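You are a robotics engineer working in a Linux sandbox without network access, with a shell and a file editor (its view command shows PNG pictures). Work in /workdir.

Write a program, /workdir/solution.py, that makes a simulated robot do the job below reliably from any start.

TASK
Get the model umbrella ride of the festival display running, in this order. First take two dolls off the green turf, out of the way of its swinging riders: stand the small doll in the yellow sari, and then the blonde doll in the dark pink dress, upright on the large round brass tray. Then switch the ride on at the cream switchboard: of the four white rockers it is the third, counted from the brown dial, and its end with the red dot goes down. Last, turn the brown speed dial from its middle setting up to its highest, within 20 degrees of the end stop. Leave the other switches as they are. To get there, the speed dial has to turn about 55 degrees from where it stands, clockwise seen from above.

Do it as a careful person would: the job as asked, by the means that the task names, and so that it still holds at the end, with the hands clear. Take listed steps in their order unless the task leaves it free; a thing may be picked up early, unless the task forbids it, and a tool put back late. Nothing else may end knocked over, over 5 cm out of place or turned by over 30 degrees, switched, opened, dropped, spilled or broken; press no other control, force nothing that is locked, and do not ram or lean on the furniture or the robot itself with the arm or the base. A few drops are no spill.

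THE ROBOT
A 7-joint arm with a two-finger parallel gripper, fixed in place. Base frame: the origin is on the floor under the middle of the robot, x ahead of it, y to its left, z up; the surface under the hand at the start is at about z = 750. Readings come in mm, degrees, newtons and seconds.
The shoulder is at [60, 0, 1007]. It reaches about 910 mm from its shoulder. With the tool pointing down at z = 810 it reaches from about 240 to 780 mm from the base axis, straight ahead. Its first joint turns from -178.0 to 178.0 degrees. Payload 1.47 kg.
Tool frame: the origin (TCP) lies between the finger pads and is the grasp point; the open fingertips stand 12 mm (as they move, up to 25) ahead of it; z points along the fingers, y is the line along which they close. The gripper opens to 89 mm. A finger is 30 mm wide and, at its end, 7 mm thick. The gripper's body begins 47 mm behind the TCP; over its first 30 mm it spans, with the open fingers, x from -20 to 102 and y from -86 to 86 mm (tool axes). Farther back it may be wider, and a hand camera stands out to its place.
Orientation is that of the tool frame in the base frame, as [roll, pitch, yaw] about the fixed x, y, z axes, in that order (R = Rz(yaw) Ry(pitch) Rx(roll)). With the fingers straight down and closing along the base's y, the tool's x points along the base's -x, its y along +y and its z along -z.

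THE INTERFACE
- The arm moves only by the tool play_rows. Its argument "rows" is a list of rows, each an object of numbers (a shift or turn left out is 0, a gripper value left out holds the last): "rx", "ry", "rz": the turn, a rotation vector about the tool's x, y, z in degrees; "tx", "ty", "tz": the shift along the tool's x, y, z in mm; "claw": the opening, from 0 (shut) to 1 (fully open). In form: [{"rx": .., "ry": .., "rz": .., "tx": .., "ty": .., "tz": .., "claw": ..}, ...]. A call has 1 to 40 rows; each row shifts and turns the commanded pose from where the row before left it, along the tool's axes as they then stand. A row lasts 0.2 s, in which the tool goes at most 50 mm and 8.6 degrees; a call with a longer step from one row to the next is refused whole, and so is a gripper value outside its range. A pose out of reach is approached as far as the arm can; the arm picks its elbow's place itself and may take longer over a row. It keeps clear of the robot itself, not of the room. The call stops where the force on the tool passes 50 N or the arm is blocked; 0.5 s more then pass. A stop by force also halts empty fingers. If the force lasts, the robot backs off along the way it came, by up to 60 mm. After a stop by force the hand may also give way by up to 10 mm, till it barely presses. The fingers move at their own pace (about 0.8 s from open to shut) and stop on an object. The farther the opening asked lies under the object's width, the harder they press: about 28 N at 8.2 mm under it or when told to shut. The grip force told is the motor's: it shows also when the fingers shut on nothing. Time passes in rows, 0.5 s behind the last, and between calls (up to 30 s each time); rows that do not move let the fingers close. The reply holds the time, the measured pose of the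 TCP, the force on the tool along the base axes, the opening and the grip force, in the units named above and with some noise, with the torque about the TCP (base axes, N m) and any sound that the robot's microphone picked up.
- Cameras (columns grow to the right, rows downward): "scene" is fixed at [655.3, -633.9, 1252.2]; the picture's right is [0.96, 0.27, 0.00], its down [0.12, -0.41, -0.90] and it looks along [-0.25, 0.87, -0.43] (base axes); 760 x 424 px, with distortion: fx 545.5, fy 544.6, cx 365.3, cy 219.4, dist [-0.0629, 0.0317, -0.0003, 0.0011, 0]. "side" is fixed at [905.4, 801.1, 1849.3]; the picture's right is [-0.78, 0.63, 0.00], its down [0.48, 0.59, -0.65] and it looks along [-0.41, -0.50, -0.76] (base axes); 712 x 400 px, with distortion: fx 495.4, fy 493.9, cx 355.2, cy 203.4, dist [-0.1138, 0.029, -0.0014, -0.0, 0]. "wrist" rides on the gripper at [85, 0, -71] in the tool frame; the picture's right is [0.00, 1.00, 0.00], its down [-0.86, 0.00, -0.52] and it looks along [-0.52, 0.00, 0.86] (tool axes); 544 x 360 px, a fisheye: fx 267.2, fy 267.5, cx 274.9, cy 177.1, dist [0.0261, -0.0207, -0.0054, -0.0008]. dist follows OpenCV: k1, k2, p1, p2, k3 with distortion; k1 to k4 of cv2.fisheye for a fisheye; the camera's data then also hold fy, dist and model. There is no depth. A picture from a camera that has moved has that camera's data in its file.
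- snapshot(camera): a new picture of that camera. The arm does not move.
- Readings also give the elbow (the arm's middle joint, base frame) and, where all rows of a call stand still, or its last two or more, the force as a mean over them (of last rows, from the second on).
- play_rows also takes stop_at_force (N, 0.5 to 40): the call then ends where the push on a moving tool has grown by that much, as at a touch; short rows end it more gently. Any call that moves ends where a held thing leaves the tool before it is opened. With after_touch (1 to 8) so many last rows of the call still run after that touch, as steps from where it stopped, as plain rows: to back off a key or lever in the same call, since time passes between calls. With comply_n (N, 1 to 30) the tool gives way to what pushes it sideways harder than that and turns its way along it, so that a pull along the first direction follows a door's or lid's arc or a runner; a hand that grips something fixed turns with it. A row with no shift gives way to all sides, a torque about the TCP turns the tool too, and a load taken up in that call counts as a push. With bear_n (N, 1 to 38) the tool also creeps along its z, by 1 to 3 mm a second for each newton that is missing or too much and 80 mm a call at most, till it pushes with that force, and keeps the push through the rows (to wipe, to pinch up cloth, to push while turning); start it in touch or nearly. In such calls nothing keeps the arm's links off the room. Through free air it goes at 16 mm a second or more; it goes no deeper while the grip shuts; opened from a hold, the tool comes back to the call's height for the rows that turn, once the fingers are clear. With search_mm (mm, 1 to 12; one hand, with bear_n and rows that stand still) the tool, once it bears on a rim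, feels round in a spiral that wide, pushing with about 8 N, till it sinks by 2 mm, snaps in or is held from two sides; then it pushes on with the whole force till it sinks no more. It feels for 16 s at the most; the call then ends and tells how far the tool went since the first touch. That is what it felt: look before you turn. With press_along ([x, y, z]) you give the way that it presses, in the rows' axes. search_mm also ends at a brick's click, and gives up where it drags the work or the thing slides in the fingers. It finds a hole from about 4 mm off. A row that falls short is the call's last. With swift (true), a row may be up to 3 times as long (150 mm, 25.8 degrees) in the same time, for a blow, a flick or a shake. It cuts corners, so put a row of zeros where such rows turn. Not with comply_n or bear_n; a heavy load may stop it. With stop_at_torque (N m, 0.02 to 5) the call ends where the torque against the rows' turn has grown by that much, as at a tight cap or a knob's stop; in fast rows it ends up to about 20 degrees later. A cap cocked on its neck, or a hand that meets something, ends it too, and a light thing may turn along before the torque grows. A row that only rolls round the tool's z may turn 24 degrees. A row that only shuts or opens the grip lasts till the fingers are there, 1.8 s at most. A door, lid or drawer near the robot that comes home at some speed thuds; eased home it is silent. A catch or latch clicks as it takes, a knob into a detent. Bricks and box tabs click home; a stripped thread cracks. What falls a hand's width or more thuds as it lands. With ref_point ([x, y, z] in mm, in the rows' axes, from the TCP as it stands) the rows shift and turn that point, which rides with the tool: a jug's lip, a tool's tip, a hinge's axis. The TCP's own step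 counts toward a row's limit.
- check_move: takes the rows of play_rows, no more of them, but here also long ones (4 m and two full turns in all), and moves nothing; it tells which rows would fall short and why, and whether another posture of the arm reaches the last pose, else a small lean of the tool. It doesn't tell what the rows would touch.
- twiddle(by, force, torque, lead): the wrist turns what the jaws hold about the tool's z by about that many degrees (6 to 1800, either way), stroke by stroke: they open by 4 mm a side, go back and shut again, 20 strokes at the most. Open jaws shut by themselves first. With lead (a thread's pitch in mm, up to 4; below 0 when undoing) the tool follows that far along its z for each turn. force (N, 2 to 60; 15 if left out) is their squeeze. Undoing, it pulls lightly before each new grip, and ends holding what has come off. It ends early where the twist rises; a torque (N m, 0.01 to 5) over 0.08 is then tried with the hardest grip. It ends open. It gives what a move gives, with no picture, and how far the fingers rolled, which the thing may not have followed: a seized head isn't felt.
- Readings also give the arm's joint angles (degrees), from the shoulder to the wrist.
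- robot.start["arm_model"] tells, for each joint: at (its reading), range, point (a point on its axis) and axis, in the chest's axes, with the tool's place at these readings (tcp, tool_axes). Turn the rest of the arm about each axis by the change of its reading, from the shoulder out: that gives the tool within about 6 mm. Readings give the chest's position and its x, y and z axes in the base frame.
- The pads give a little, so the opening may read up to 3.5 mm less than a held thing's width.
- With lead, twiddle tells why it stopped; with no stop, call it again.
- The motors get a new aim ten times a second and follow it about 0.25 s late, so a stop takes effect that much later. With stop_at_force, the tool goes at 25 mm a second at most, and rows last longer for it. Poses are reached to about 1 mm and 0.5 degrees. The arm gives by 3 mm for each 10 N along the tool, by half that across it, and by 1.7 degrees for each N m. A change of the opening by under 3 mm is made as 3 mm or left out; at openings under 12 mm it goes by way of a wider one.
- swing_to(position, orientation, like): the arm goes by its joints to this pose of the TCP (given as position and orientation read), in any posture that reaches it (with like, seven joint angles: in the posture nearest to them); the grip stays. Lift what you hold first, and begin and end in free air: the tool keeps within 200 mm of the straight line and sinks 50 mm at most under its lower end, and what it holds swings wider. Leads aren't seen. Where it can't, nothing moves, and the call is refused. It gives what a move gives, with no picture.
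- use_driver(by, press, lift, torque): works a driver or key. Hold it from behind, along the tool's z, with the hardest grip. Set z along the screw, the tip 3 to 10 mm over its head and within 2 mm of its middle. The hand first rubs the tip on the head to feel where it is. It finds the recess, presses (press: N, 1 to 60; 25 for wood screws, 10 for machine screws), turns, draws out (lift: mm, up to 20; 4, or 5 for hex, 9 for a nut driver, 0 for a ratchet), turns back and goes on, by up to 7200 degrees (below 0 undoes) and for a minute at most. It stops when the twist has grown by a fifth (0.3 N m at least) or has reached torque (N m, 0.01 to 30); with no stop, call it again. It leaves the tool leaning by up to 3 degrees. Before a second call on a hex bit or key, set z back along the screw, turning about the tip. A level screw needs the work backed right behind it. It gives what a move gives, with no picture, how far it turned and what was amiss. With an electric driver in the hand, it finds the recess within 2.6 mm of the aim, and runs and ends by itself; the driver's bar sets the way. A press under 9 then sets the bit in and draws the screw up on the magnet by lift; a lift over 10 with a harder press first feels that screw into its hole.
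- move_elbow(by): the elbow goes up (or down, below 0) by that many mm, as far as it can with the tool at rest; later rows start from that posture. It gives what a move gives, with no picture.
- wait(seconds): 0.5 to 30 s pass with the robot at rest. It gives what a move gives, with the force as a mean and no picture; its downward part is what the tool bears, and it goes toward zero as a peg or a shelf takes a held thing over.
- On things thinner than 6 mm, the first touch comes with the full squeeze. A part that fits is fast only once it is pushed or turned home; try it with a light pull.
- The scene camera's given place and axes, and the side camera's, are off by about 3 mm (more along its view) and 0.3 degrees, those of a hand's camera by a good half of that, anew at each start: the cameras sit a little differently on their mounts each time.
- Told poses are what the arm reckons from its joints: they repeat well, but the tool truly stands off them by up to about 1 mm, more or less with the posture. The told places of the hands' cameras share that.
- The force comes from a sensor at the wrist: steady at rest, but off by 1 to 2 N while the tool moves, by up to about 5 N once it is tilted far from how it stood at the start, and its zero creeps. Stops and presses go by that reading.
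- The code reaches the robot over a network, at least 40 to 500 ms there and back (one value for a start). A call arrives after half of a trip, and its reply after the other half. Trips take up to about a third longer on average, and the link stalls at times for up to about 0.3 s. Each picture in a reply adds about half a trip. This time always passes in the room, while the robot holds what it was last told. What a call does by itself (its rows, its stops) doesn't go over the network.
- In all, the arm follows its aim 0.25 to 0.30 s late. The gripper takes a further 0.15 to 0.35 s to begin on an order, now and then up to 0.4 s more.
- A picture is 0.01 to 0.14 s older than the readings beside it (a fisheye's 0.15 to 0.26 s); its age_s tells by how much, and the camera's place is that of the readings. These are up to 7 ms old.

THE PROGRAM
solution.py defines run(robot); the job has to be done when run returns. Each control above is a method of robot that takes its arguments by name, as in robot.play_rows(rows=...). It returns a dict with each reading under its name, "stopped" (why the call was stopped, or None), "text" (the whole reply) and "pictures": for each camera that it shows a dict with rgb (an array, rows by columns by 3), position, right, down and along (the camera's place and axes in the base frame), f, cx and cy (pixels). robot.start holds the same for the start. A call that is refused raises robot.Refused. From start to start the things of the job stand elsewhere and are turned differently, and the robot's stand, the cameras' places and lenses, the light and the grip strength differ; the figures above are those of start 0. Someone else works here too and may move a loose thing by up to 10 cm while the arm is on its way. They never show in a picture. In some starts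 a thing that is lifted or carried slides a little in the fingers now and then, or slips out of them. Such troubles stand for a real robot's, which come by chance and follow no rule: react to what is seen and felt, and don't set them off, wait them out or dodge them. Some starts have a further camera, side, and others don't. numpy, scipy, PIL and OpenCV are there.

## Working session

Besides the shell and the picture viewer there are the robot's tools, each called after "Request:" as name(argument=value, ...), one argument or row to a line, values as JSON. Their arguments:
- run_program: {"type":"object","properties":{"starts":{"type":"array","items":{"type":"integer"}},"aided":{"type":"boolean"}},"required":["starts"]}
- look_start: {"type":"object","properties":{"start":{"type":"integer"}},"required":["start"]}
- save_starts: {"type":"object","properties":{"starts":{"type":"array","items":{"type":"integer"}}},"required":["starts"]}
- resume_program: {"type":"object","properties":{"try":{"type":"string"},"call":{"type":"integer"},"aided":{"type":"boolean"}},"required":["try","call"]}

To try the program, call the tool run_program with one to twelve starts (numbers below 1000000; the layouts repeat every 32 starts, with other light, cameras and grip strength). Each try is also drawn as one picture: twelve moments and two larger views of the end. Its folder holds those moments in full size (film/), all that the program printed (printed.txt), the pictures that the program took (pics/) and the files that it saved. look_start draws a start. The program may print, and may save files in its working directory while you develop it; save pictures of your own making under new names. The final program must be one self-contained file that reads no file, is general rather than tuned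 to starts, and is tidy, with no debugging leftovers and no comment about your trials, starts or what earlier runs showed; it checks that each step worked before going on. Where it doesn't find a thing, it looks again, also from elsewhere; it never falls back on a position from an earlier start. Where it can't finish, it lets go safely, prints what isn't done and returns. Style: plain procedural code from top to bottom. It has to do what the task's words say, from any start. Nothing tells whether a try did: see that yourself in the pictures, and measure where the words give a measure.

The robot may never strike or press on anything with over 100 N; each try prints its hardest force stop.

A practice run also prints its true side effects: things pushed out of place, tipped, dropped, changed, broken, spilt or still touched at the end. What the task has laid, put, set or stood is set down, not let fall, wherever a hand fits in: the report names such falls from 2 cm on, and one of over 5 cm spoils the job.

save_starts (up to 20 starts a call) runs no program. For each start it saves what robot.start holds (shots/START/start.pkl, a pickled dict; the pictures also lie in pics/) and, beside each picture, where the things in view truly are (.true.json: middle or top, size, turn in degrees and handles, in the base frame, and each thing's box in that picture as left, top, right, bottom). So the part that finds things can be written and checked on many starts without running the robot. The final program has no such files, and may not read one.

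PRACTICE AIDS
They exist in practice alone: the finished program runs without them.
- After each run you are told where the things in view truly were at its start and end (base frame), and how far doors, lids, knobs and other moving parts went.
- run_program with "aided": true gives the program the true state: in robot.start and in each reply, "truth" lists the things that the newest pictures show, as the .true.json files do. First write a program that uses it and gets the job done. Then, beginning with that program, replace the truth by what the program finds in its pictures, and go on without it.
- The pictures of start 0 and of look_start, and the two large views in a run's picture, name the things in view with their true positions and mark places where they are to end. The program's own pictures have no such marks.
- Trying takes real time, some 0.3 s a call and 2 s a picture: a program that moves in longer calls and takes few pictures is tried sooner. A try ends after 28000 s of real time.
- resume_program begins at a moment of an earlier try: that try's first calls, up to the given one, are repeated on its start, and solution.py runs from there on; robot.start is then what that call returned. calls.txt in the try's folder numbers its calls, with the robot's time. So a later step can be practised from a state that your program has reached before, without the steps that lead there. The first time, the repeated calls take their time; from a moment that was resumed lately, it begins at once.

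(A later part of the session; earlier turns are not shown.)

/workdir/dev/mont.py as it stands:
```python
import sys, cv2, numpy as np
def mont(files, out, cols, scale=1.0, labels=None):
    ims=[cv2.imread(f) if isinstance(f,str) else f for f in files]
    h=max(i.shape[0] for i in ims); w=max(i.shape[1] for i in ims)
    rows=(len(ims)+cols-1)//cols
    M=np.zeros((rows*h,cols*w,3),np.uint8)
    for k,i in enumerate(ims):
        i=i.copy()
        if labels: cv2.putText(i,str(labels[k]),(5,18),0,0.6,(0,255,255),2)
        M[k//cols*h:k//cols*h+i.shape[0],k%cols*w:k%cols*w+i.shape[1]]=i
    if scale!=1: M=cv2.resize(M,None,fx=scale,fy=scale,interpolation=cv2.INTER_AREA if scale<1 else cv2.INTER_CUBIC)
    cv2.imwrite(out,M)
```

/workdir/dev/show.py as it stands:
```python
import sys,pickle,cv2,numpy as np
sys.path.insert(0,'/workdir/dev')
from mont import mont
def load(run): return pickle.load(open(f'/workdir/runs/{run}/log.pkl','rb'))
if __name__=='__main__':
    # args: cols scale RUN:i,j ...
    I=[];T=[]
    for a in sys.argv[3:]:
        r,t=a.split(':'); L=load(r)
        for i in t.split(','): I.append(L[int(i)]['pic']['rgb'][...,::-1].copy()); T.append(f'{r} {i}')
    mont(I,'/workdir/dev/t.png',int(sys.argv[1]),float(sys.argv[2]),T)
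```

Request:
run_program(
  starts=[7,3,6,2],
  aided=true,
)

```text
start 7: the program ran to its end; ended at 289 s after 165 calls; force stops 0; side effects: none; picture: runs/017_start7/film.png
truly, at the start (base frame, mm): yellow sari doll middle [629.0, 541.0, 841.0], turned 128.0 degrees; large brass tray middle [338.0, 129.0, 760.0], turned -16.0 degrees; blonde doll middle [865.0, 137.0, 842.0], turned -35.0 degrees; umbrella switch middle [574.0, -32.0, 802.0], turned to -0.0 degrees (shut 0.0, open 24.0); speed dial middle [575.0, -193.0, 813.0], turned to 60.0 degrees (shut 0.0, open 120.0); carousel switch middle [574.0, -79.0, 802.0], turned to -0.0 degrees (shut 0.0, open 24.0); lights switch middle [575.0, -126.0, 802.0], turned to 24.0 degrees (shut 0.0, open 24.0); swing switch middle [574.0, 15.0, 802.0], turned to -0.0 degrees (shut 0.0, open 24.0); sponge middle [300.0, -240.0, 766.0]
truly, at the end (base frame, mm): yellow sari doll middle [304.0, 171.0, 839.0], turned 71.0 degrees; large brass tray middle [338.0, 129.0, 760.0], turned -16.0 degrees; blonde doll middle [374.0, 95.0, 840.0], turned 99.0 degrees; umbrella switch middle [576.0, -32.0, 802.0], turned to 24.0 degrees (shut 0.0, open 24.0); speed dial middle [575.0, -193.0, 813.0], turned to 114.4 degrees (shut 0.0, open 120.0); lights switch middle [575.0, -126.0, 802.0], turned to 24.0 degrees (shut 0.0, open 24.0); blonde doll's right arm middle [396.0, 66.0, 849.0], turned to 61.9 degrees (shut 0.0, open 130.0); carousel switch middle [574.0, -79.0, 802.0], turned to -0.0 degrees (shut 0.0, open 24.0); swing switch middle [574.0, 15.0, 802.0], turned to -0.0 degrees (shut 0.0, open 24.0); blonde doll's left arm middle [373.0, 117.0, 839.0], turned to 6.0 degrees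 (shut 0.0, open 130.0)
truly, parts that move: umbrella switch turns from 0 (shut) to 24 (open) degrees: -0 at the start, -0 to 24 on the way, 24 at the end; speed dial turns from 0 (shut) to 120 (open) degrees: 60 at the start, 60 to 114.5 on the way, 114.4 at the end; carousel switch turns from 0 (shut) to 24 (open) degrees: -0 at the start, -0 to -0 on the way, -0 at the end; lights switch turns from 0 (shut) to 24 (open) degrees: 24 at the start, 24 to 24 on the way, 24 at the end; swing switch turns from 0 (shut) to 24 (open) degrees: -0 at the start, -0 to -0 on the way, -0 at the end; canopy tassel turns from -60 (shut) to 60 (open) degrees: 0 at the start, 0 to 0 on the way, 0 at the end; umbrella ride canopy turns from 0 (shut) to 360 (open) degrees: -0 at the start, -0 to 2871.7 on the way, 2871.7 at the end; blue-frocked doll rider turns from -70 (shut) to 70 (open) degrees: -0 at the start, -0 to 7.2 on the way, 3.2 at the end
The job is done.

start 3: the program ran to its end; ended at 323 s after 210 calls; force stops 0; side effects: none; picture: runs/017_start3/film.png
truly, at the start (base frame, mm): yellow sari doll middle [544.0, 532.0, 841.0], turned -77.0 degrees; large brass tray middle [371.0, 136.0, 760.0], turned 11.0 degrees; blonde doll middle [876.0, 310.0, 842.0], turned 134.0 degrees; umbrella switch middle [574.0, 18.0, 802.0], turned to -0.0 degrees (shut 0.0, open 24.0); speed dial middle [575.0, -143.0, 813.0], turned to 60.0 degrees (shut 0.0, open 120.0)
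truly, at the end (base frame, mm): yellow sari doll middle [378.0, 163.0, 839.0], turned -168.0 degrees; large brass tray middle [371.0, 135.0, 760.0], turned 12.0 degrees; blonde doll middle [876.0, 310.0, 842.0], turned 134.0 degrees; umbrella switch middle [574.0, 18.0, 802.0], turned to -0.0 degrees (shut 0.0, open 24.0); speed dial middle [575.0, -143.0, 813.0], turned to 60.0 degrees (shut 0.0, open 120.0); small potted plant middle [620.0, 236.0, 825.0], turned -90.0 degrees
truly, parts that move: umbrella switch turns from 0 (shut) to 24 (open) degrees: -0 at the start, -0 to -0 on the way, -0 at the end; speed dial turns from 0 (shut) to 120 (open) degrees: 60 at the start, 60 to 60 on the way, 60 at the end; spray bottle trigger turns from 0 (shut) to 20 (open) degrees: -0 at the start, -0 to -0 on the way, -0 at the end; lights switch turns from 0 (shut) to 24 (open) degrees: 24 at the start, 24 to 24 on the way, 24 at the end; carousel switch turns from 0 (shut) to 24 (open) degrees: -0 at the start, -0 to -0 on the way, -0 at the end; swing switch turns from 0 (shut) to 24 (open) degrees: -0 at the start, -0 to -0 on the way, -0 at the end; umbrella ride canopy turns from 0 (shut) to 360 (open) degrees: -0 at the start, -0 to -0 on the way, -0 at the end; blue-frocked doll rider turns from -70 (shut) to 70 (open) degrees: -0 at the start, -0 to -0 on the way, -0 at the end
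While standing the blonde doll on the tray: there is no way to take the blonde doll.
While standing the blonde doll on the tray: there is no way to take the blonde doll.
While standing the blonde doll on the tray: there is no way to take the blonde doll.
While standing the blonde doll on the tray: there is no way to take the blonde doll.
Not done: standing the blonde doll on the tray; switching the ride on; turning the dial up; taking the hand clear.

start 6: the program ran to its end; ended at 238 s after 161 calls; force stops 1, the hardest at 50 N; side effects: none; picture: runs/017_start6/film.png
truly, at the start (base frame, mm): yellow sari doll middle [609.0, 333.0, 841.0], turned 124.0 degrees; large brass tray middle [298.0, 103.0, 760.0], turned 177.0 degrees; blonde doll middle [779.0, 6.0, 842.0], turned 38.0 degrees; umbrella switch middle [574.0, -232.0, 802.0], turned to -0.0 degrees (shut 0.0, open 24.0); speed dial middle [575.0, -393.0, 813.0], turned to 60.0 degrees (shut 0.0, open 120.0); sponge middle [300.0, -440.0, 766.0]; carousel switch middle [574.0, -279.0, 802.0], turned to -0.0 degrees (shut 0.0, open 24.0); lights switch middle [575.0, -326.0, 802.0], turned to 24.0 degrees (shut 0.0, open 24.0); swing switch middle [574.0, -185.0, 802.0], turned to -0.0 degrees (shut 0.0, open 24.0)
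truly, at the end (base frame, mm): yellow sari doll middle [305.0, 163.0, 839.0], turned -121.0 degrees; large brass tray middle [298.0, 103.0, 760.0], turned 177.0 degrees; blonde doll middle [313.0, 61.0, 840.0], turned 142.0 degrees; umbrella switch middle [575.0, -232.0, 802.0], turned to 24.0 degrees (shut 0.0, open 24.0); speed dial middle [575.0, -393.0, 813.0], turned to 114.7 degrees (shut 0.0, open 120.0); carousel switch middle [574.0, -279.0, 802.0], turned to -0.0 degrees (shut 0.0, open 24.0); lights switch middle [575.0, -326.0, 802.0], turned to 24.0 degrees (shut 0.0, open 24.0); swing switch middle [574.0, -185.0, 802.0], turned to -0.0 degrees (shut 0.0, open 24.0); small potted plant middle [535.0, -14.0, 825.0], turned -90.0 degrees
truly, parts that move: umbrella switch turns from 0 (shut) to 24 (open) degrees: -0 at the start, -0 to 24 on the way, 24 at the end; speed dial turns from 0 (shut) to 120 (open) degrees: 60 at the start, 60 to 114.7 on the way, 114.7 at the end; carousel switch turns from 0 (shut) to 24 (open) degrees: -0 at the start, -0 to -0 on the way, -0 at the end; lights switch turns from 0 (shut) to 24 (open) degrees: 24 at the start, 24 to 24 on the way, 24 at the end; swing switch turns from 0 (shut) to 24 (open) degrees: -0 at the start, -0 to -0 on the way, -0 at the end; canopy tassel turns from -60 (shut) to 60 (open) degrees: 0 at the start, 0 to 1.9 on the way, 1.9 at the end; blonde doll's right arm turns from 0 (shut) to 130 (open) degrees: 62 at the start, 61.9 to 62 on the way, 61.9 at the end; canopy tassel turns from -60 (shut) to 60 (open) degrees: 0 at the start, 0 to 0 on the way, 0 at the end
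The job is done.

start 2: the program ran to its end; ended at 428 s after 285 calls; force stops 2, the hardest at 50 N; side effects: none; picture: runs/017_start2/film.png
truly, at the start (base frame, mm): yellow sari doll middle [622.0, 311.0, 841.0], turned -40.0 degrees; large brass tray middle [302.0, -194.0, 760.0], turned -93.0 degrees; blonde doll middle [883.0, -120.0, 842.0], turned -26.0 degrees; umbrella switch middle [574.0, -332.0, 802.0], turned to -0.0 degrees (shut 0.0, open 24.0); speed dial middle [575.0, -493.0, 813.0], turned to 60.0 degrees (shut 0.0, open 120.0); swing switch middle [574.0, -285.0, 802.0], turned to -0.0 degrees (shut 0.0, open 24.0); carousel switch middle [574.0, -379.0, 802.0], turned to -0.0 degrees (shut 0.0, open 24.0); lights switch middle [576.0, -426.0, 802.0], turned to 24.0 degrees (shut 0.0, open 24.0); small potted plant middle [573.0, -51.0, 825.0], turned -90.0 degrees
truly, at the end (base frame, mm): yellow sari doll middle [297.0, -237.0, 839.0], turned 114.0 degrees; large brass tray middle [302.0, -194.0, 760.0], turned -93.0 degrees; blonde doll middle [317.0, -144.0, 840.0], turned -162.0 degrees; umbrella switch middle [576.0, -332.0, 802.0], turned to 24.0 degrees (shut 0.0, open 24.0); speed dial middle [575.0, -493.0, 813.0], turned to 60.0 degrees (shut 0.0, open 120.0); blonde doll's right arm middle [342.0, -117.0, 849.0], turned to 61.9 degrees (shut 0.0, open 130.0); blonde doll's left arm middle [294.0, -148.0, 839.0], turned to 6.0 degrees (shut 0.0, open 130.0); swing switch middle [574.0, -285.0, 802.0], turned to -0.0 degrees (shut 0.0, open 24.0); small potted plant middle [573.0, -51.0, 825.0], turned -90.0 degrees; carousel switch middle [574.0, -379.0, 802.0], turned to -0.0 degrees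 (shut 0.0, open 24.0)
truly, parts that move: umbrella switch turns from 0 (shut) to 24 (open) degrees: -0 at the start, -0 to 24 on the way, 24 at the end; speed dial turns from 0 (shut) to 120 (open) degrees: 60 at the start, 60 to 60 on the way, 60 at the end; swing switch turns from 0 (shut) to 24 (open) degrees: -0 at the start, -0 to -0 on the way, -0 at the end; carousel switch turns from 0 (shut) to 24 (open) degrees: -0 at the start, -0 to -0 on the way, -0 at the end; lights switch turns from 0 (shut) to 24 (open) degrees: 24 at the start, 24 to 24 on the way, 24 at the end; canopy tassel turns from -60 (shut) to 60 (open) degrees: 0 at the start, 0 to 0 on the way, 0 at the end; umbrella ride canopy turns from 0 (shut) to 360 (open) degrees: -0 at the start, -0 to -0 on the way, -0 at the end; rose-frocked doll rider turns from -70 (shut) to 70 (open) degrees: -0 at the start, -0 to 8.7 on the way, 3.2 at the end
While switching the ride on: the arm did not get to [ 585. -332.  908.] (None).
While switching the ride on: the arm did not get to [ 585. -332.  908.] (None).
While switching the ride on: the arm did not get to [ 599. -331.  908.] (None).
While switching the ride on: the arm did not get to [ 583. -330.  908.] (None).
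Not done: switching the ride on; turning the dial up; taking the hand clear.
```

```bash
cd /workdir; cat > dev/lg.sh <<'E'
# usage: lg.sh RUN [grep -v pattern]
echo "== $1"; grep -v "look_at\|plan_grasps\|survey\|read_board${2:+\|$2}" runs/$1/log.txt | sed 's/   */ /g; s/, /,/g' | cut -c1-190
E
sh dev/lg.sh 017_start7 'sighting'; sh dev/lg.sh 017_start3 | head -32; sh dev/lg.sh 017_start6 'sighting\|approach';  sh dev/lg.sh 017_start2 'sighting\|approach' | head -40
```

```text
== 017_start7
 58.4 approach -> grasp(z132 up0 az-16 tilt50 S) tcp[628,544,887] w88.8 g0.0 J[46,68,26,41,-78,72,96] [ye 629,541,756 y128 t0]
 67.5 ! call40 row 2: the held thing left the tool; the commanded heard=None z=887.5 F=[0.1,0.2,0.3] w=45.6 [ye 629,541,756 y128 t0][bl 865,137,756 y-35 t0]
 74.3 close_on -> None tcp[628,544,888] w26.4 g13.6 J[46,68,26,42,-78,72,96] [ye 629,540,756 y128 t1]
 78.6 take -> True tcp[629,544,925] w26.4 g13.8 J[47,66,26,39,-76,74,92] [ye 630,540,793 y128 t1]
 91.1 carry -> True tcp[317,177,926] w25.9 g13.3 J[32,0,28,131,-33,90,149] [ye 310,173,789 y72 t4]
 99.2 ! call53 row 21: the force on the tool changed by as much as heard=None z=888.5 F=[0.1,0.4,0.1] w=25.9 [ye 311,174,752 y72 t4][bl 865,137,756 y-35 t0]
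 109.5 set_down -> None tcp[302,237,939] w88.8 g0.1 J[36,8,31,120,-31,98,153] [ye 304,171,754 y71 t0]
 140.8 approach -> grasp(z145 up0 az-10 tilt40 S) tcp[861,145,901] w88.8 g0.1 J[10,54,4,63,-35,30,46] [bl 865,137,756 y-35 t0]
 151.4 close_on -> None tcp[860,145,902] w58.4 g27.1 J[9,54,4,63,-35,30,46] [bl 867,139,756 y-35 t2]
 152.7 sight_head -> head c[-0.6,-1.3,2.0] lean[-1.3,-0.9] sight[-0.807,-0.015,0.59] view15 [bl 867,139,756 y-35 t2]
 156.7 take -> True tcp[860,145,940] w58.4 g27.4 J[9,51,6,62,-33,33,43] [bl 860,144,780 y-35 t8]
 168.6 carry -> True tcp[376,95,938] w58.4 g27.9 J[-91,66,103,133,-24,79,-89] [bl 378,96,779 y100 t8]
 169.9 sight_head -> head c[-7.3,-2.0,8.0] lean[0.2,7.9] sight[-0.769,0.005,0.639] view16 [bl 378,96,779 y100 t8]
 169.9 follow_slide -> True [bl 378,96,779 y100 t8]
 172.6 carry -> True tcp[367,83,949] w58.4 g27.4 J[-95,72,102,134,-21,81,-93] [bl 368,93,795 y100 t3]
 173.9 sight_head -> head c[-7.3,-2.0,8.0] lean[0.5,-0.3] sight[-0.768,0.004,0.64] view17 [bl 368,93,795 y100 t3]
 181.0 ! call99 row 23: the force on the tool changed by as much as heard=None z=907.1 F=[-0.1,0.0,0.8] w=58.4 [ye 304,171,754 y71 t0][bl 369,94,753 y100 t3]
 189.4 set_down -> None tcp[399,34,961] w86.7 g0.2 J[-93,71,101,123,-21,89,-97] [bl 374,95,754 y99 t0]
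 231.4 ! call127 row 10: the force on the tool changed by as much as heard=None z=838.3 F=[-0.6,0.2,0.8] w=0.0 [ye 304,171,754 y71 t0][bl 374,95,754 y99 t0]
 235.1 ! call130 heard=click z=832.8 F=[-1.7,-0.2,7.7] w=0.0 [ye 304,171,754 y71 t0][bl 374,95,754 y99 t0]
 239.4 press_rocker -> None tcp[595,-30,904] w88.3 g0.1 J[-5,8,1,124,2,34,-8]
 252.0 ride_turns -> True
 262.2 read_dial -> -1.0
 282.8 twist_dial -> None tcp[569,-185,889] w88.8 g0.0 J[-6,14,-14,115,0,44,29]
 286.1 read_dial -> -54.0
== 017_start3
 24.3 sighting -> pose([543,530,841] y-81 t0 q1.83 tot10338) [ye 544,532,756 y-77 t0]
 24.3 sighting -> pose([873,309,841] y135 t0 q2.03 tot17036) [bl 876,310,756 y134 t0]
 38.2 sighting -> pose([546,533,841] y-81 t0 q1.60 tot6686) [ye 544,532,756 y-77 t0]
 41.1 sighting -> pose([545,530,841] y-81 t0 q1.55 tot14517) [ye 544,532,756 y-77 t0]
 45.7 approach -> grasp(z132 up0 az47 tilt30 S) tcp[546,527,888] w88.9 g0.1 J[49,35,-2,93,3,22,-2] [ye 544,532,756 y-77 t0]
 59.6 close_on -> None tcp[546,528,889] w32.0 g17.1 J[49,35,-2,93,3,22,-2] [ye 541,530,755 y-86 t3]
 63.5 take -> True tcp[546,527,926] w31.6 g13.8 J[49,32,-2,92,2,26,-2] [ye 540,531,789 y-88 t6]
 66.3 ! call48 row 10: the held thing left the tool; the commanded heard=None z=927.8 F=[0.4,0.1,-0.2] w=25.7 [ye 345,470,729 y-79 t98][bl 876,310,756 y134 t0]
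 66.3 carry -> False tcp[442,471,928] w25.7 g0.0 J[33,14,18,118,19,21,-37] [ye 345,470,729 y-79 t98]
 75.4 set_down -> None tcp[429,433,997] w88.9 g0.2 J[30,1,17,121,22,32,-39] [ye 349,452,716 y-79 t97]
 86.1 sighting -> pose([350,452,783] y-80 t103 q1.72 tot15770) [ye 349,452,716 y-79 t97]
 91.5 sighting -> pose([349,453,783] y-80 t101 q1.61 tot21084) [ye 349,452,716 y-79 t97]
 100.2 sighting -> pose([350,453,783] y-79 t101 q1.90 tot14223) [ye 349,452,716 y-79 t97]
 103.0 sighting -> pose([348,453,784] y-79 t101 q1.90 tot32935) [ye 349,452,716 y-79 t97]
 107.5 approach -> grasp(z132 up7 az181 tilt-30 S) tcp[302,444,783] w88.9 g0.0 J[8,48,70,124,-89,69,-53] [ye 349,452,716 y-79 t97]
 120.0 close_on -> None tcp[302,445,784] w33.9 g15.4 J[8,48,70,124,-90,70,-53] [ye 350,451,713 y-81 t100]
 123.1 take -> True tcp[302,444,821] w33.5 g14.3 J[4,45,75,124,-84,71,-56] [ye 348,453,727 y-89 t73]
 129.9 carry -> True tcp[342,162,925] w32.8 g11.6 J[-69,90,90,121,-19,92,-85] [ye 328,183,786 y-164 t26]
 136.7 ! call90 row 20: the force on the tool changed by as much as heard=None z=889.6 F=[0.5,0.4,-0.6] w=32.8 [ye 328,184,750 y-164 t26][bl 876,310,756 y134 t0]
 143.7 set_down -> None tcp[403,119,916] w88.9 g0.0 J[-64,88,88,105,-19,102,-91] [ye 387,122,713 y-125 t103]
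 153.4 sighting -> pose([388,113,787] y-45 t101 q1.21 tot9971) [ye 387,122,713 y-125 t103]
 167.0 sighting -> pose([390,117,784] y-123 t105 q1.28 tot15881) [ye 387,122,713 y-125 t103]
 173.1 sighting -> pose([395,114,802] y-135 t116 q1.17 tot17350) [ye 387,122,713 y-125 t103]
 173.1 approach -> None tcp[432,62,899] w88.9 g0.0 J[94,-34,-90,127,-8,70,-116] [ye 387,122,713 y-125 t103]
 173.1 take -> False tcp[432,62,899] w88.9 g0.0 J[94,-34,-90,127,-8,70,-116] [ye 387,122,713 y-125 t103]
 186.0 sighting -> pose([388,117,787] y-107 t108 q1.20 tot10213) [ye 387,122,713 y-125 t103]
 195.1 sighting -> pose([395,117,792] y-125 t111 q1.08 tot14685) [ye 387,122,713 y-125 t103]
 197.7 sighting -> pose([395,115,793] y-123 t110 q1.09 tot36358) [ye 387,122,713 y-125 t103]
 202.2 approach -> grasp(z88 up0 az129 tilt30 R) tcp[396,111,796] w88.9 g0.1 J[102,-64,-98,137,-43,62,-89] [ye 387,122,713 y-125 t103]
 215.4 close_on -> None tcp[396,111,797] w45.2 g12.5 J[102,-64,-97,137,-43,62,-90] [ye 388,127,710 y-119 t104]
 216.6 ! call143 row 4: the held thing left the tool; the commanded heard=None z=815.3 F=[-0.1,0.1,-0.3] w=42.1 [ye 392,128,727 y-126 t98][bl 876,310,756 y134 t0]
== 017_start6
 50.5 ! call37 row 2: the held thing left the tool; the commanded heard=None z=888.5 F=[1.2,-0.9,-0.2] w=54.8 [ye 607,334,756 y124 t1][bl 779,6,756 y38 t0]
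 54.1 ! call39 row 2: the held thing left the tool; the commanded heard=None z=888.5 F=[1.3,-1.2,0.2] w=49.6 [ye 604,331,755 y125 t3][bl 779,6,756 y38 t0]
 60.9 close_on -> None tcp[605,338,889] w34.4 g13.6 J[35,23,-3,113,22,16,-28] [ye 604,332,757 y124 t2]
 64.0 take -> True tcp[605,338,926] w34.4 g13.4 J[36,19,-5,111,19,22,-26] [ye 604,332,795 y124 t2]
 75.7 carry -> True tcp[296,150,926] w34.4 g12.9 J[22,-15,-4,139,17,81,-150] [ye 302,152,795 y-116 t2]
 83.9 ! call54 row 2: the force on the tool passed its limit at 50 heard=None z=885.6 F=[-1.7,0.3,-0.5] w=40.7 [ye 302,152,753 y-116 t3][bl 779,6,756 y38 t0]
 87.4 set_down -> None tcp[334,138,955] w88.8 g0.1 J[20,-10,-6,130,15,86,-151] [ye 305,163,754 y-121 t0]
 125.6 close_on -> None tcp[771,6,901] w58.1 g27.5 J[4,38,-11,83,41,44,-70] [bl 777,9,755 y38 t2]
 126.7 sight_head -> head c[-2.5,-3.2,1.8] lean[2.0,-1.6] sight[-0.838,-0.016,0.545] view15 [bl 777,9,755 y38 t2]
 130.0 take -> True tcp[772,6,938] w58.1 g27.4 J[4,35,-12,81,39,48,-67] [bl 777,8,793 y38 t2]
 142.3 carry -> True tcp[315,54,939] w58.1 g27.1 J[7,-19,-9,140,14,84,-150] [bl 310,58,793 y143 t2]
 143.4 sight_head -> head c[-2.1,-2.8,2.9] lean[1.1,3.3] sight[-0.833,-0.009,0.553] view16 [bl 310,58,793 y143 t2]
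 149.7 ! call98 row 22: the force on the tool changed by as much as heard=None z=898.7 F=[-1.5,-0.2,0.5] w=58.1 [ye 305,163,754 y-121 t0][bl 311,59,753 y143 t2]
 156.4 set_down -> None tcp[348,30,967] w88.8 g0.1 J[6,-13,-12,131,12,89,-152] [bl 313,61,754 y142 t0]
 191.5 ! call126 row 10: the force on the tool changed by as much as heard=None z=838.7 F=[0.9,-0.5,0.7] w=0.0 [ye 305,163,754 y-121 t0][bl 313,61,754 y142 t0]
 194.5 ! call129 heard=click z=833.0 F=[0.2,1.2,7.5] w=0.0 [ye 305,163,754 y-121 t0][bl 313,61,754 y142 t0]
 198.3 press_rocker -> None tcp[596,-234,903] w88.8 g0.1 J[-36,17,11,110,5,40,-31]
 205.2 ride_turns -> True
 214.9 read_dial -> 1.0
 231.7 twist_dial -> None tcp[575,-384,889] w88.8 g0.0 J[-15,35,-27,87,14,54,20]
 234.7 read_dial -> -53.0
== 017_start2
 57.0 close_on -> None tcp[624,313,890] w34.3 g13.8 J[33,23,-4,112,21,17,-28] [ye 621,312,755 y-37 t2]
 60.2 take -> True tcp[624,313,926] w34.3 g13.8 J[34,20,-6,110,19,21,-26] [ye 621,312,791 y-37 t1]
 71.6 carry -> True tcp[291,-237,927] w34.3 g14.1 J[28,-11,-58,130,-27,83,154] [ye 294,-239,792 y113 t1]
 85.9 set_down -> None tcp[332,-231,956] w88.4 g0.0 J[29,-3,-56,121,-20,87,150] [ye 297,-237,754 y114 t0]
 125.5 close_on -> None tcp[878,-113,901] w58.1 g27.4 J[-2,56,-10,62,15,23,-8] [bl 885,-118,755 y-26 t2]
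 126.6 sight_head -> head c[0.2,-1.6,-1.1] lean[-1.1,-1.1] sight[-0.82,-0.02,0.572] view15 [bl 885,-118,755 y-26 t2]
 129.9 take -> True tcp[878,-113,939] w58.1 g26.7 J[-2,53,-11,61,15,27,-8] [bl 885,-118,794 y-26 t2]
 142.9 carry -> True tcp[325,-146,937] w58.1 g26.7 J[84,56,-104,136,15,80,101] [bl 317,-147,792 y-161 t2]
 143.9 sight_head -> head c[-1.7,-3.5,-1.1] lean[-2.3,1.6] sight[-0.82,-0.019,0.573] view16 [bl 318,-147,792 y-161 t2]
 150.1 ! call98 row 22: the force on the tool changed by as much as heard=None z=898.9 F=[0.2,0.6,0.5] w=58.1 [ye 297,-237,754 y114 t0][bl 317,-147,753 y-161 t2]
 156.7 set_down -> None tcp[364,-115,960] w88.4 g0.0 J[82,55,-102,126,16,87,104] [bl 317,-144,754 y-162 t0]
 187.4 ! call120 row 10: the force on the tool changed by as much as heard=None z=838.7 F=[-0.2,0.3,0.7] w=0.0 [ye 297,-237,754 y114 t0][bl 317,-144,754 y-162 t0]
 190.4 ! call123 heard=click z=831.9 F=[-1.4,1.0,6.8] w=0.0 [ye 297,-237,754 y114 t0][bl 317,-144,754 y-162 t0]
 194.2 press_rocker -> None tcp[582,-330,904] w88.7 g0.0 J[136,-50,-151,57,-28,92,160]
 202.6 ride_turns -> False
 221.4 ! call143 row 14: the force on the tool changed by as much as heard=None z=831.6 F=[0.1,0.1,0.6] w=0.0 [ye 297,-237,754 y114 t0][bl 317,-144,754 y-162 t0]
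 230.5 press_rocker RAISED Trouble('the arm did not get to [ 585. -332. 908.] (None)')
 256.4 ! call165 row 14: the force on the tool changed by as much as heard=None z=831.5 F=[0.2,0.3,0.7] w=0.0 [ye 297,-237,754 y114 t0][bl 317,-144,754 y-162 t0]
 265.7 press_rocker RAISED Trouble('the arm did not get to [ 585. -332. 908.] (None)')
 295.6 ! call191 row 13: the force on the tool changed by as much as heard=None z=831.9 F=[0.0,0.1,0.4] w=0.0 [ye 297,-237,754 y114 t0][bl 317,-144,754 y-162 t0]
 303.2 ! call197 row 5: the force on the tool passed its limit at 50 heard=None z=825.5 F=[-0.9,0.9,2.5] w=0.0 [ye 297,-237,754 y114 t0][bl 317,-144,754 y-162 t0]
 307.1 press_rocker -> None tcp[599,-331,907] w88.7 g0.0 J[115,-31,-142,96,-14,46,-25]
 316.2 ride_turns -> False
 335.1 ! call221 row 15: the force on the tool changed by as much as heard=None z=832.0 F=[0.1,0.0,0.2] w=0.0 [ye 297,-237,754 y114 t0][bl 317,-144,754 y-162 t0]
 342.6 ! call227 row 5: the force on the tool passed its limit at 50 heard=None z=825.6 F=[-1.2,0.9,2.6] w=0.0 [ye 297,-237,754 y114 t0][bl 317,-144,754 y-162 t0]
 346.3 press_rocker -> None tcp[600,-330,907] w88.7 g0.1 J[101,-41,-122,95,-34,51,-13]
 354.4 ride_turns -> False
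 372.9 ! call251 row 14: the force on the tool changed by as much as heard=None z=832.2 F=[0.5,-0.2,0.6] w=0.0 [ye 297,-237,754 y114 t0][bl 317,-144,754 y-162 t0]
 382.0 press_rocker RAISED Trouble('the arm did not get to [ 599. -331. 908.] (None)')
 411.2 ! call275 row 14: the force on the tool changed by as much as heard=None z=831.8 F=[0.4,0.1,0.8] w=0.0 [ye 297,-237,754 y114 t0][bl 317,-144,754 y-162 t0]
 420.4 press_rocker RAISED Trouble('the arm did not get to [ 583. -330. 908.] (None)')
```

```bash
cd /workdir; grep -n -B1 "ride_turns" runs/017_start2/log.txt | grep look_at; sh dev/lg.sh 017_start3 | sed -n '33,60p'; grep "look_at\|plan_grasps" runs/017_start3/log.txt | cut -c1-70 | head -12; python dev/show.py 3 1 017_start2:20,21,22 017_start3:15,16,17,18,19,20
```

```text
35- 200.3   look_at -> view20
51- 313.9   look_at -> view27
59- 352.1   look_at -> view32
 217.6 take -> True tcp[396,111,815] w42.9 g4.3 J[100,-63,-94,137,-41,64,-89] [ye 392,129,728 y-126 t97]
 227.6 close_on -> None tcp[400,304,832] w35.1 g15.4 J[130,-52,-100,136,-39,34,-52] [ye 403,322,746 y-147 t97]
 229.6 carry -> True tcp[402,387,826] w35.1 g15.3 J[149,-47,-109,130,-41,24,-34] [ye 408,404,741 y-156 t97]
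 229.6 bring_nearer -> None tcp[402,387,826] w35.1 g15.3 J[149,-47,-109,130,-41,24,-34] [ye 408,404,741 y-156 t97]
 234.4 ! call152 row 15: the force on the tool changed by as much as heard=None z=800.7 F=[0.2,0.3,0.0] w=34.7 [ye 407,404,706 y-151 t104][bl 876,310,756 y134 t0]
 241.7 set_down -> None tcp[408,347,870] w88.9 g0.1 J[134,-47,-97,134,-38,32,-38] [ye 406,405,709 y-152 t103]
 255.8 sighting -> pose([405,402,782] y-152 t105 q1.56 tot12534) [ye 406,405,709 y-152 t103]
 263.3 sighting -> pose([408,401,781] y-154 t101 q1.57 tot12129) [ye 406,405,709 y-152 t103]
 265.9 sighting -> pose([409,399,781] y-154 t101 q1.53 tot26897) [ye 406,405,709 y-152 t103]
 270.7 approach -> grasp(z132 up12 az-65 tilt-30 S) tcp[425,357,784] w88.9 g0.1 J[47,24,-12,122,55,43,57] [ye 406,405,709 y-152 t103]
 281.8 close_on -> None tcp[424,356,784] w35.9 g12.5 J[47,24,-12,121,55,44,57] [ye 404,405,708 y-149 t103]
 284.9 take -> True tcp[424,356,821] w35.1 g9.9 J[47,19,-13,122,50,46,62] [ye 405,403,730 y-161 t76]
 291.7 carry -> True tcp[364,195,922] w34.7 g9.7 J[82,26,-26,112,-33,101,144] [ye 370,171,780 y173 t11]
 298.2 ! call192 row 18: the force on the tool changed by as much as heard=None z=891.8 F=[0.6,-0.1,0.7] w=34.7 [ye 370,170,750 y173 t11][bl 876,310,756 y134 t0]
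 305.1 set_down -> None tcp[352,270,918] w88.9 g0.1 J[82,36,-22,95,-28,108,143] [ye 378,163,754 y-168 t0]
 313.4 sighting -> pose([379,163,839] y-160 t0 q1.37 tot10438) [ye 378,163,754 y-168 t0]
 313.4 approach RAISED Trouble('there is no way to take the blonde doll')
 313.4 take RAISED Trouble('there is no way to take the blonde doll')
 319.6 approach RAISED Trouble('there is no way to take the blonde doll')
 319.6 take RAISED Trouble('there is no way to take the blonde doll')
 320.6 approach RAISED Trouble('there is no way to take the blonde doll')
 320.6 take RAISED Trouble('there is no way to take the blonde doll')
 321.7 approach RAISED Trouble('there is no way to take the blonde doll')
 321.7 take RAISED Trouble('there is no way to take the blonde doll')
  24.3     plan_grasps -> grasp(z132 up0 az47 tilt30 S) [ye 544,532,75
  79.1 look_at -> view10
  86.1 look_at -> view11
  91.5 look_at -> view12
  91.5     plan_grasps -> grasp(z132 up7 az181 tilt-30 S) [ye 349,452,
 148.9 look_at -> view16
 153.4 look_at -> view17
 167.0 look_at -> view18
 167.0     plan_grasps -> grasp(z88 up0 az129 tilt30 R) [ye 387,122,71
 178.5 look_at -> view20
 186.0 look_at -> view21
 186.0     plan_grasps -> grasp(z88 up0 az129 tilt30 R) [ye 387,122,71
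```

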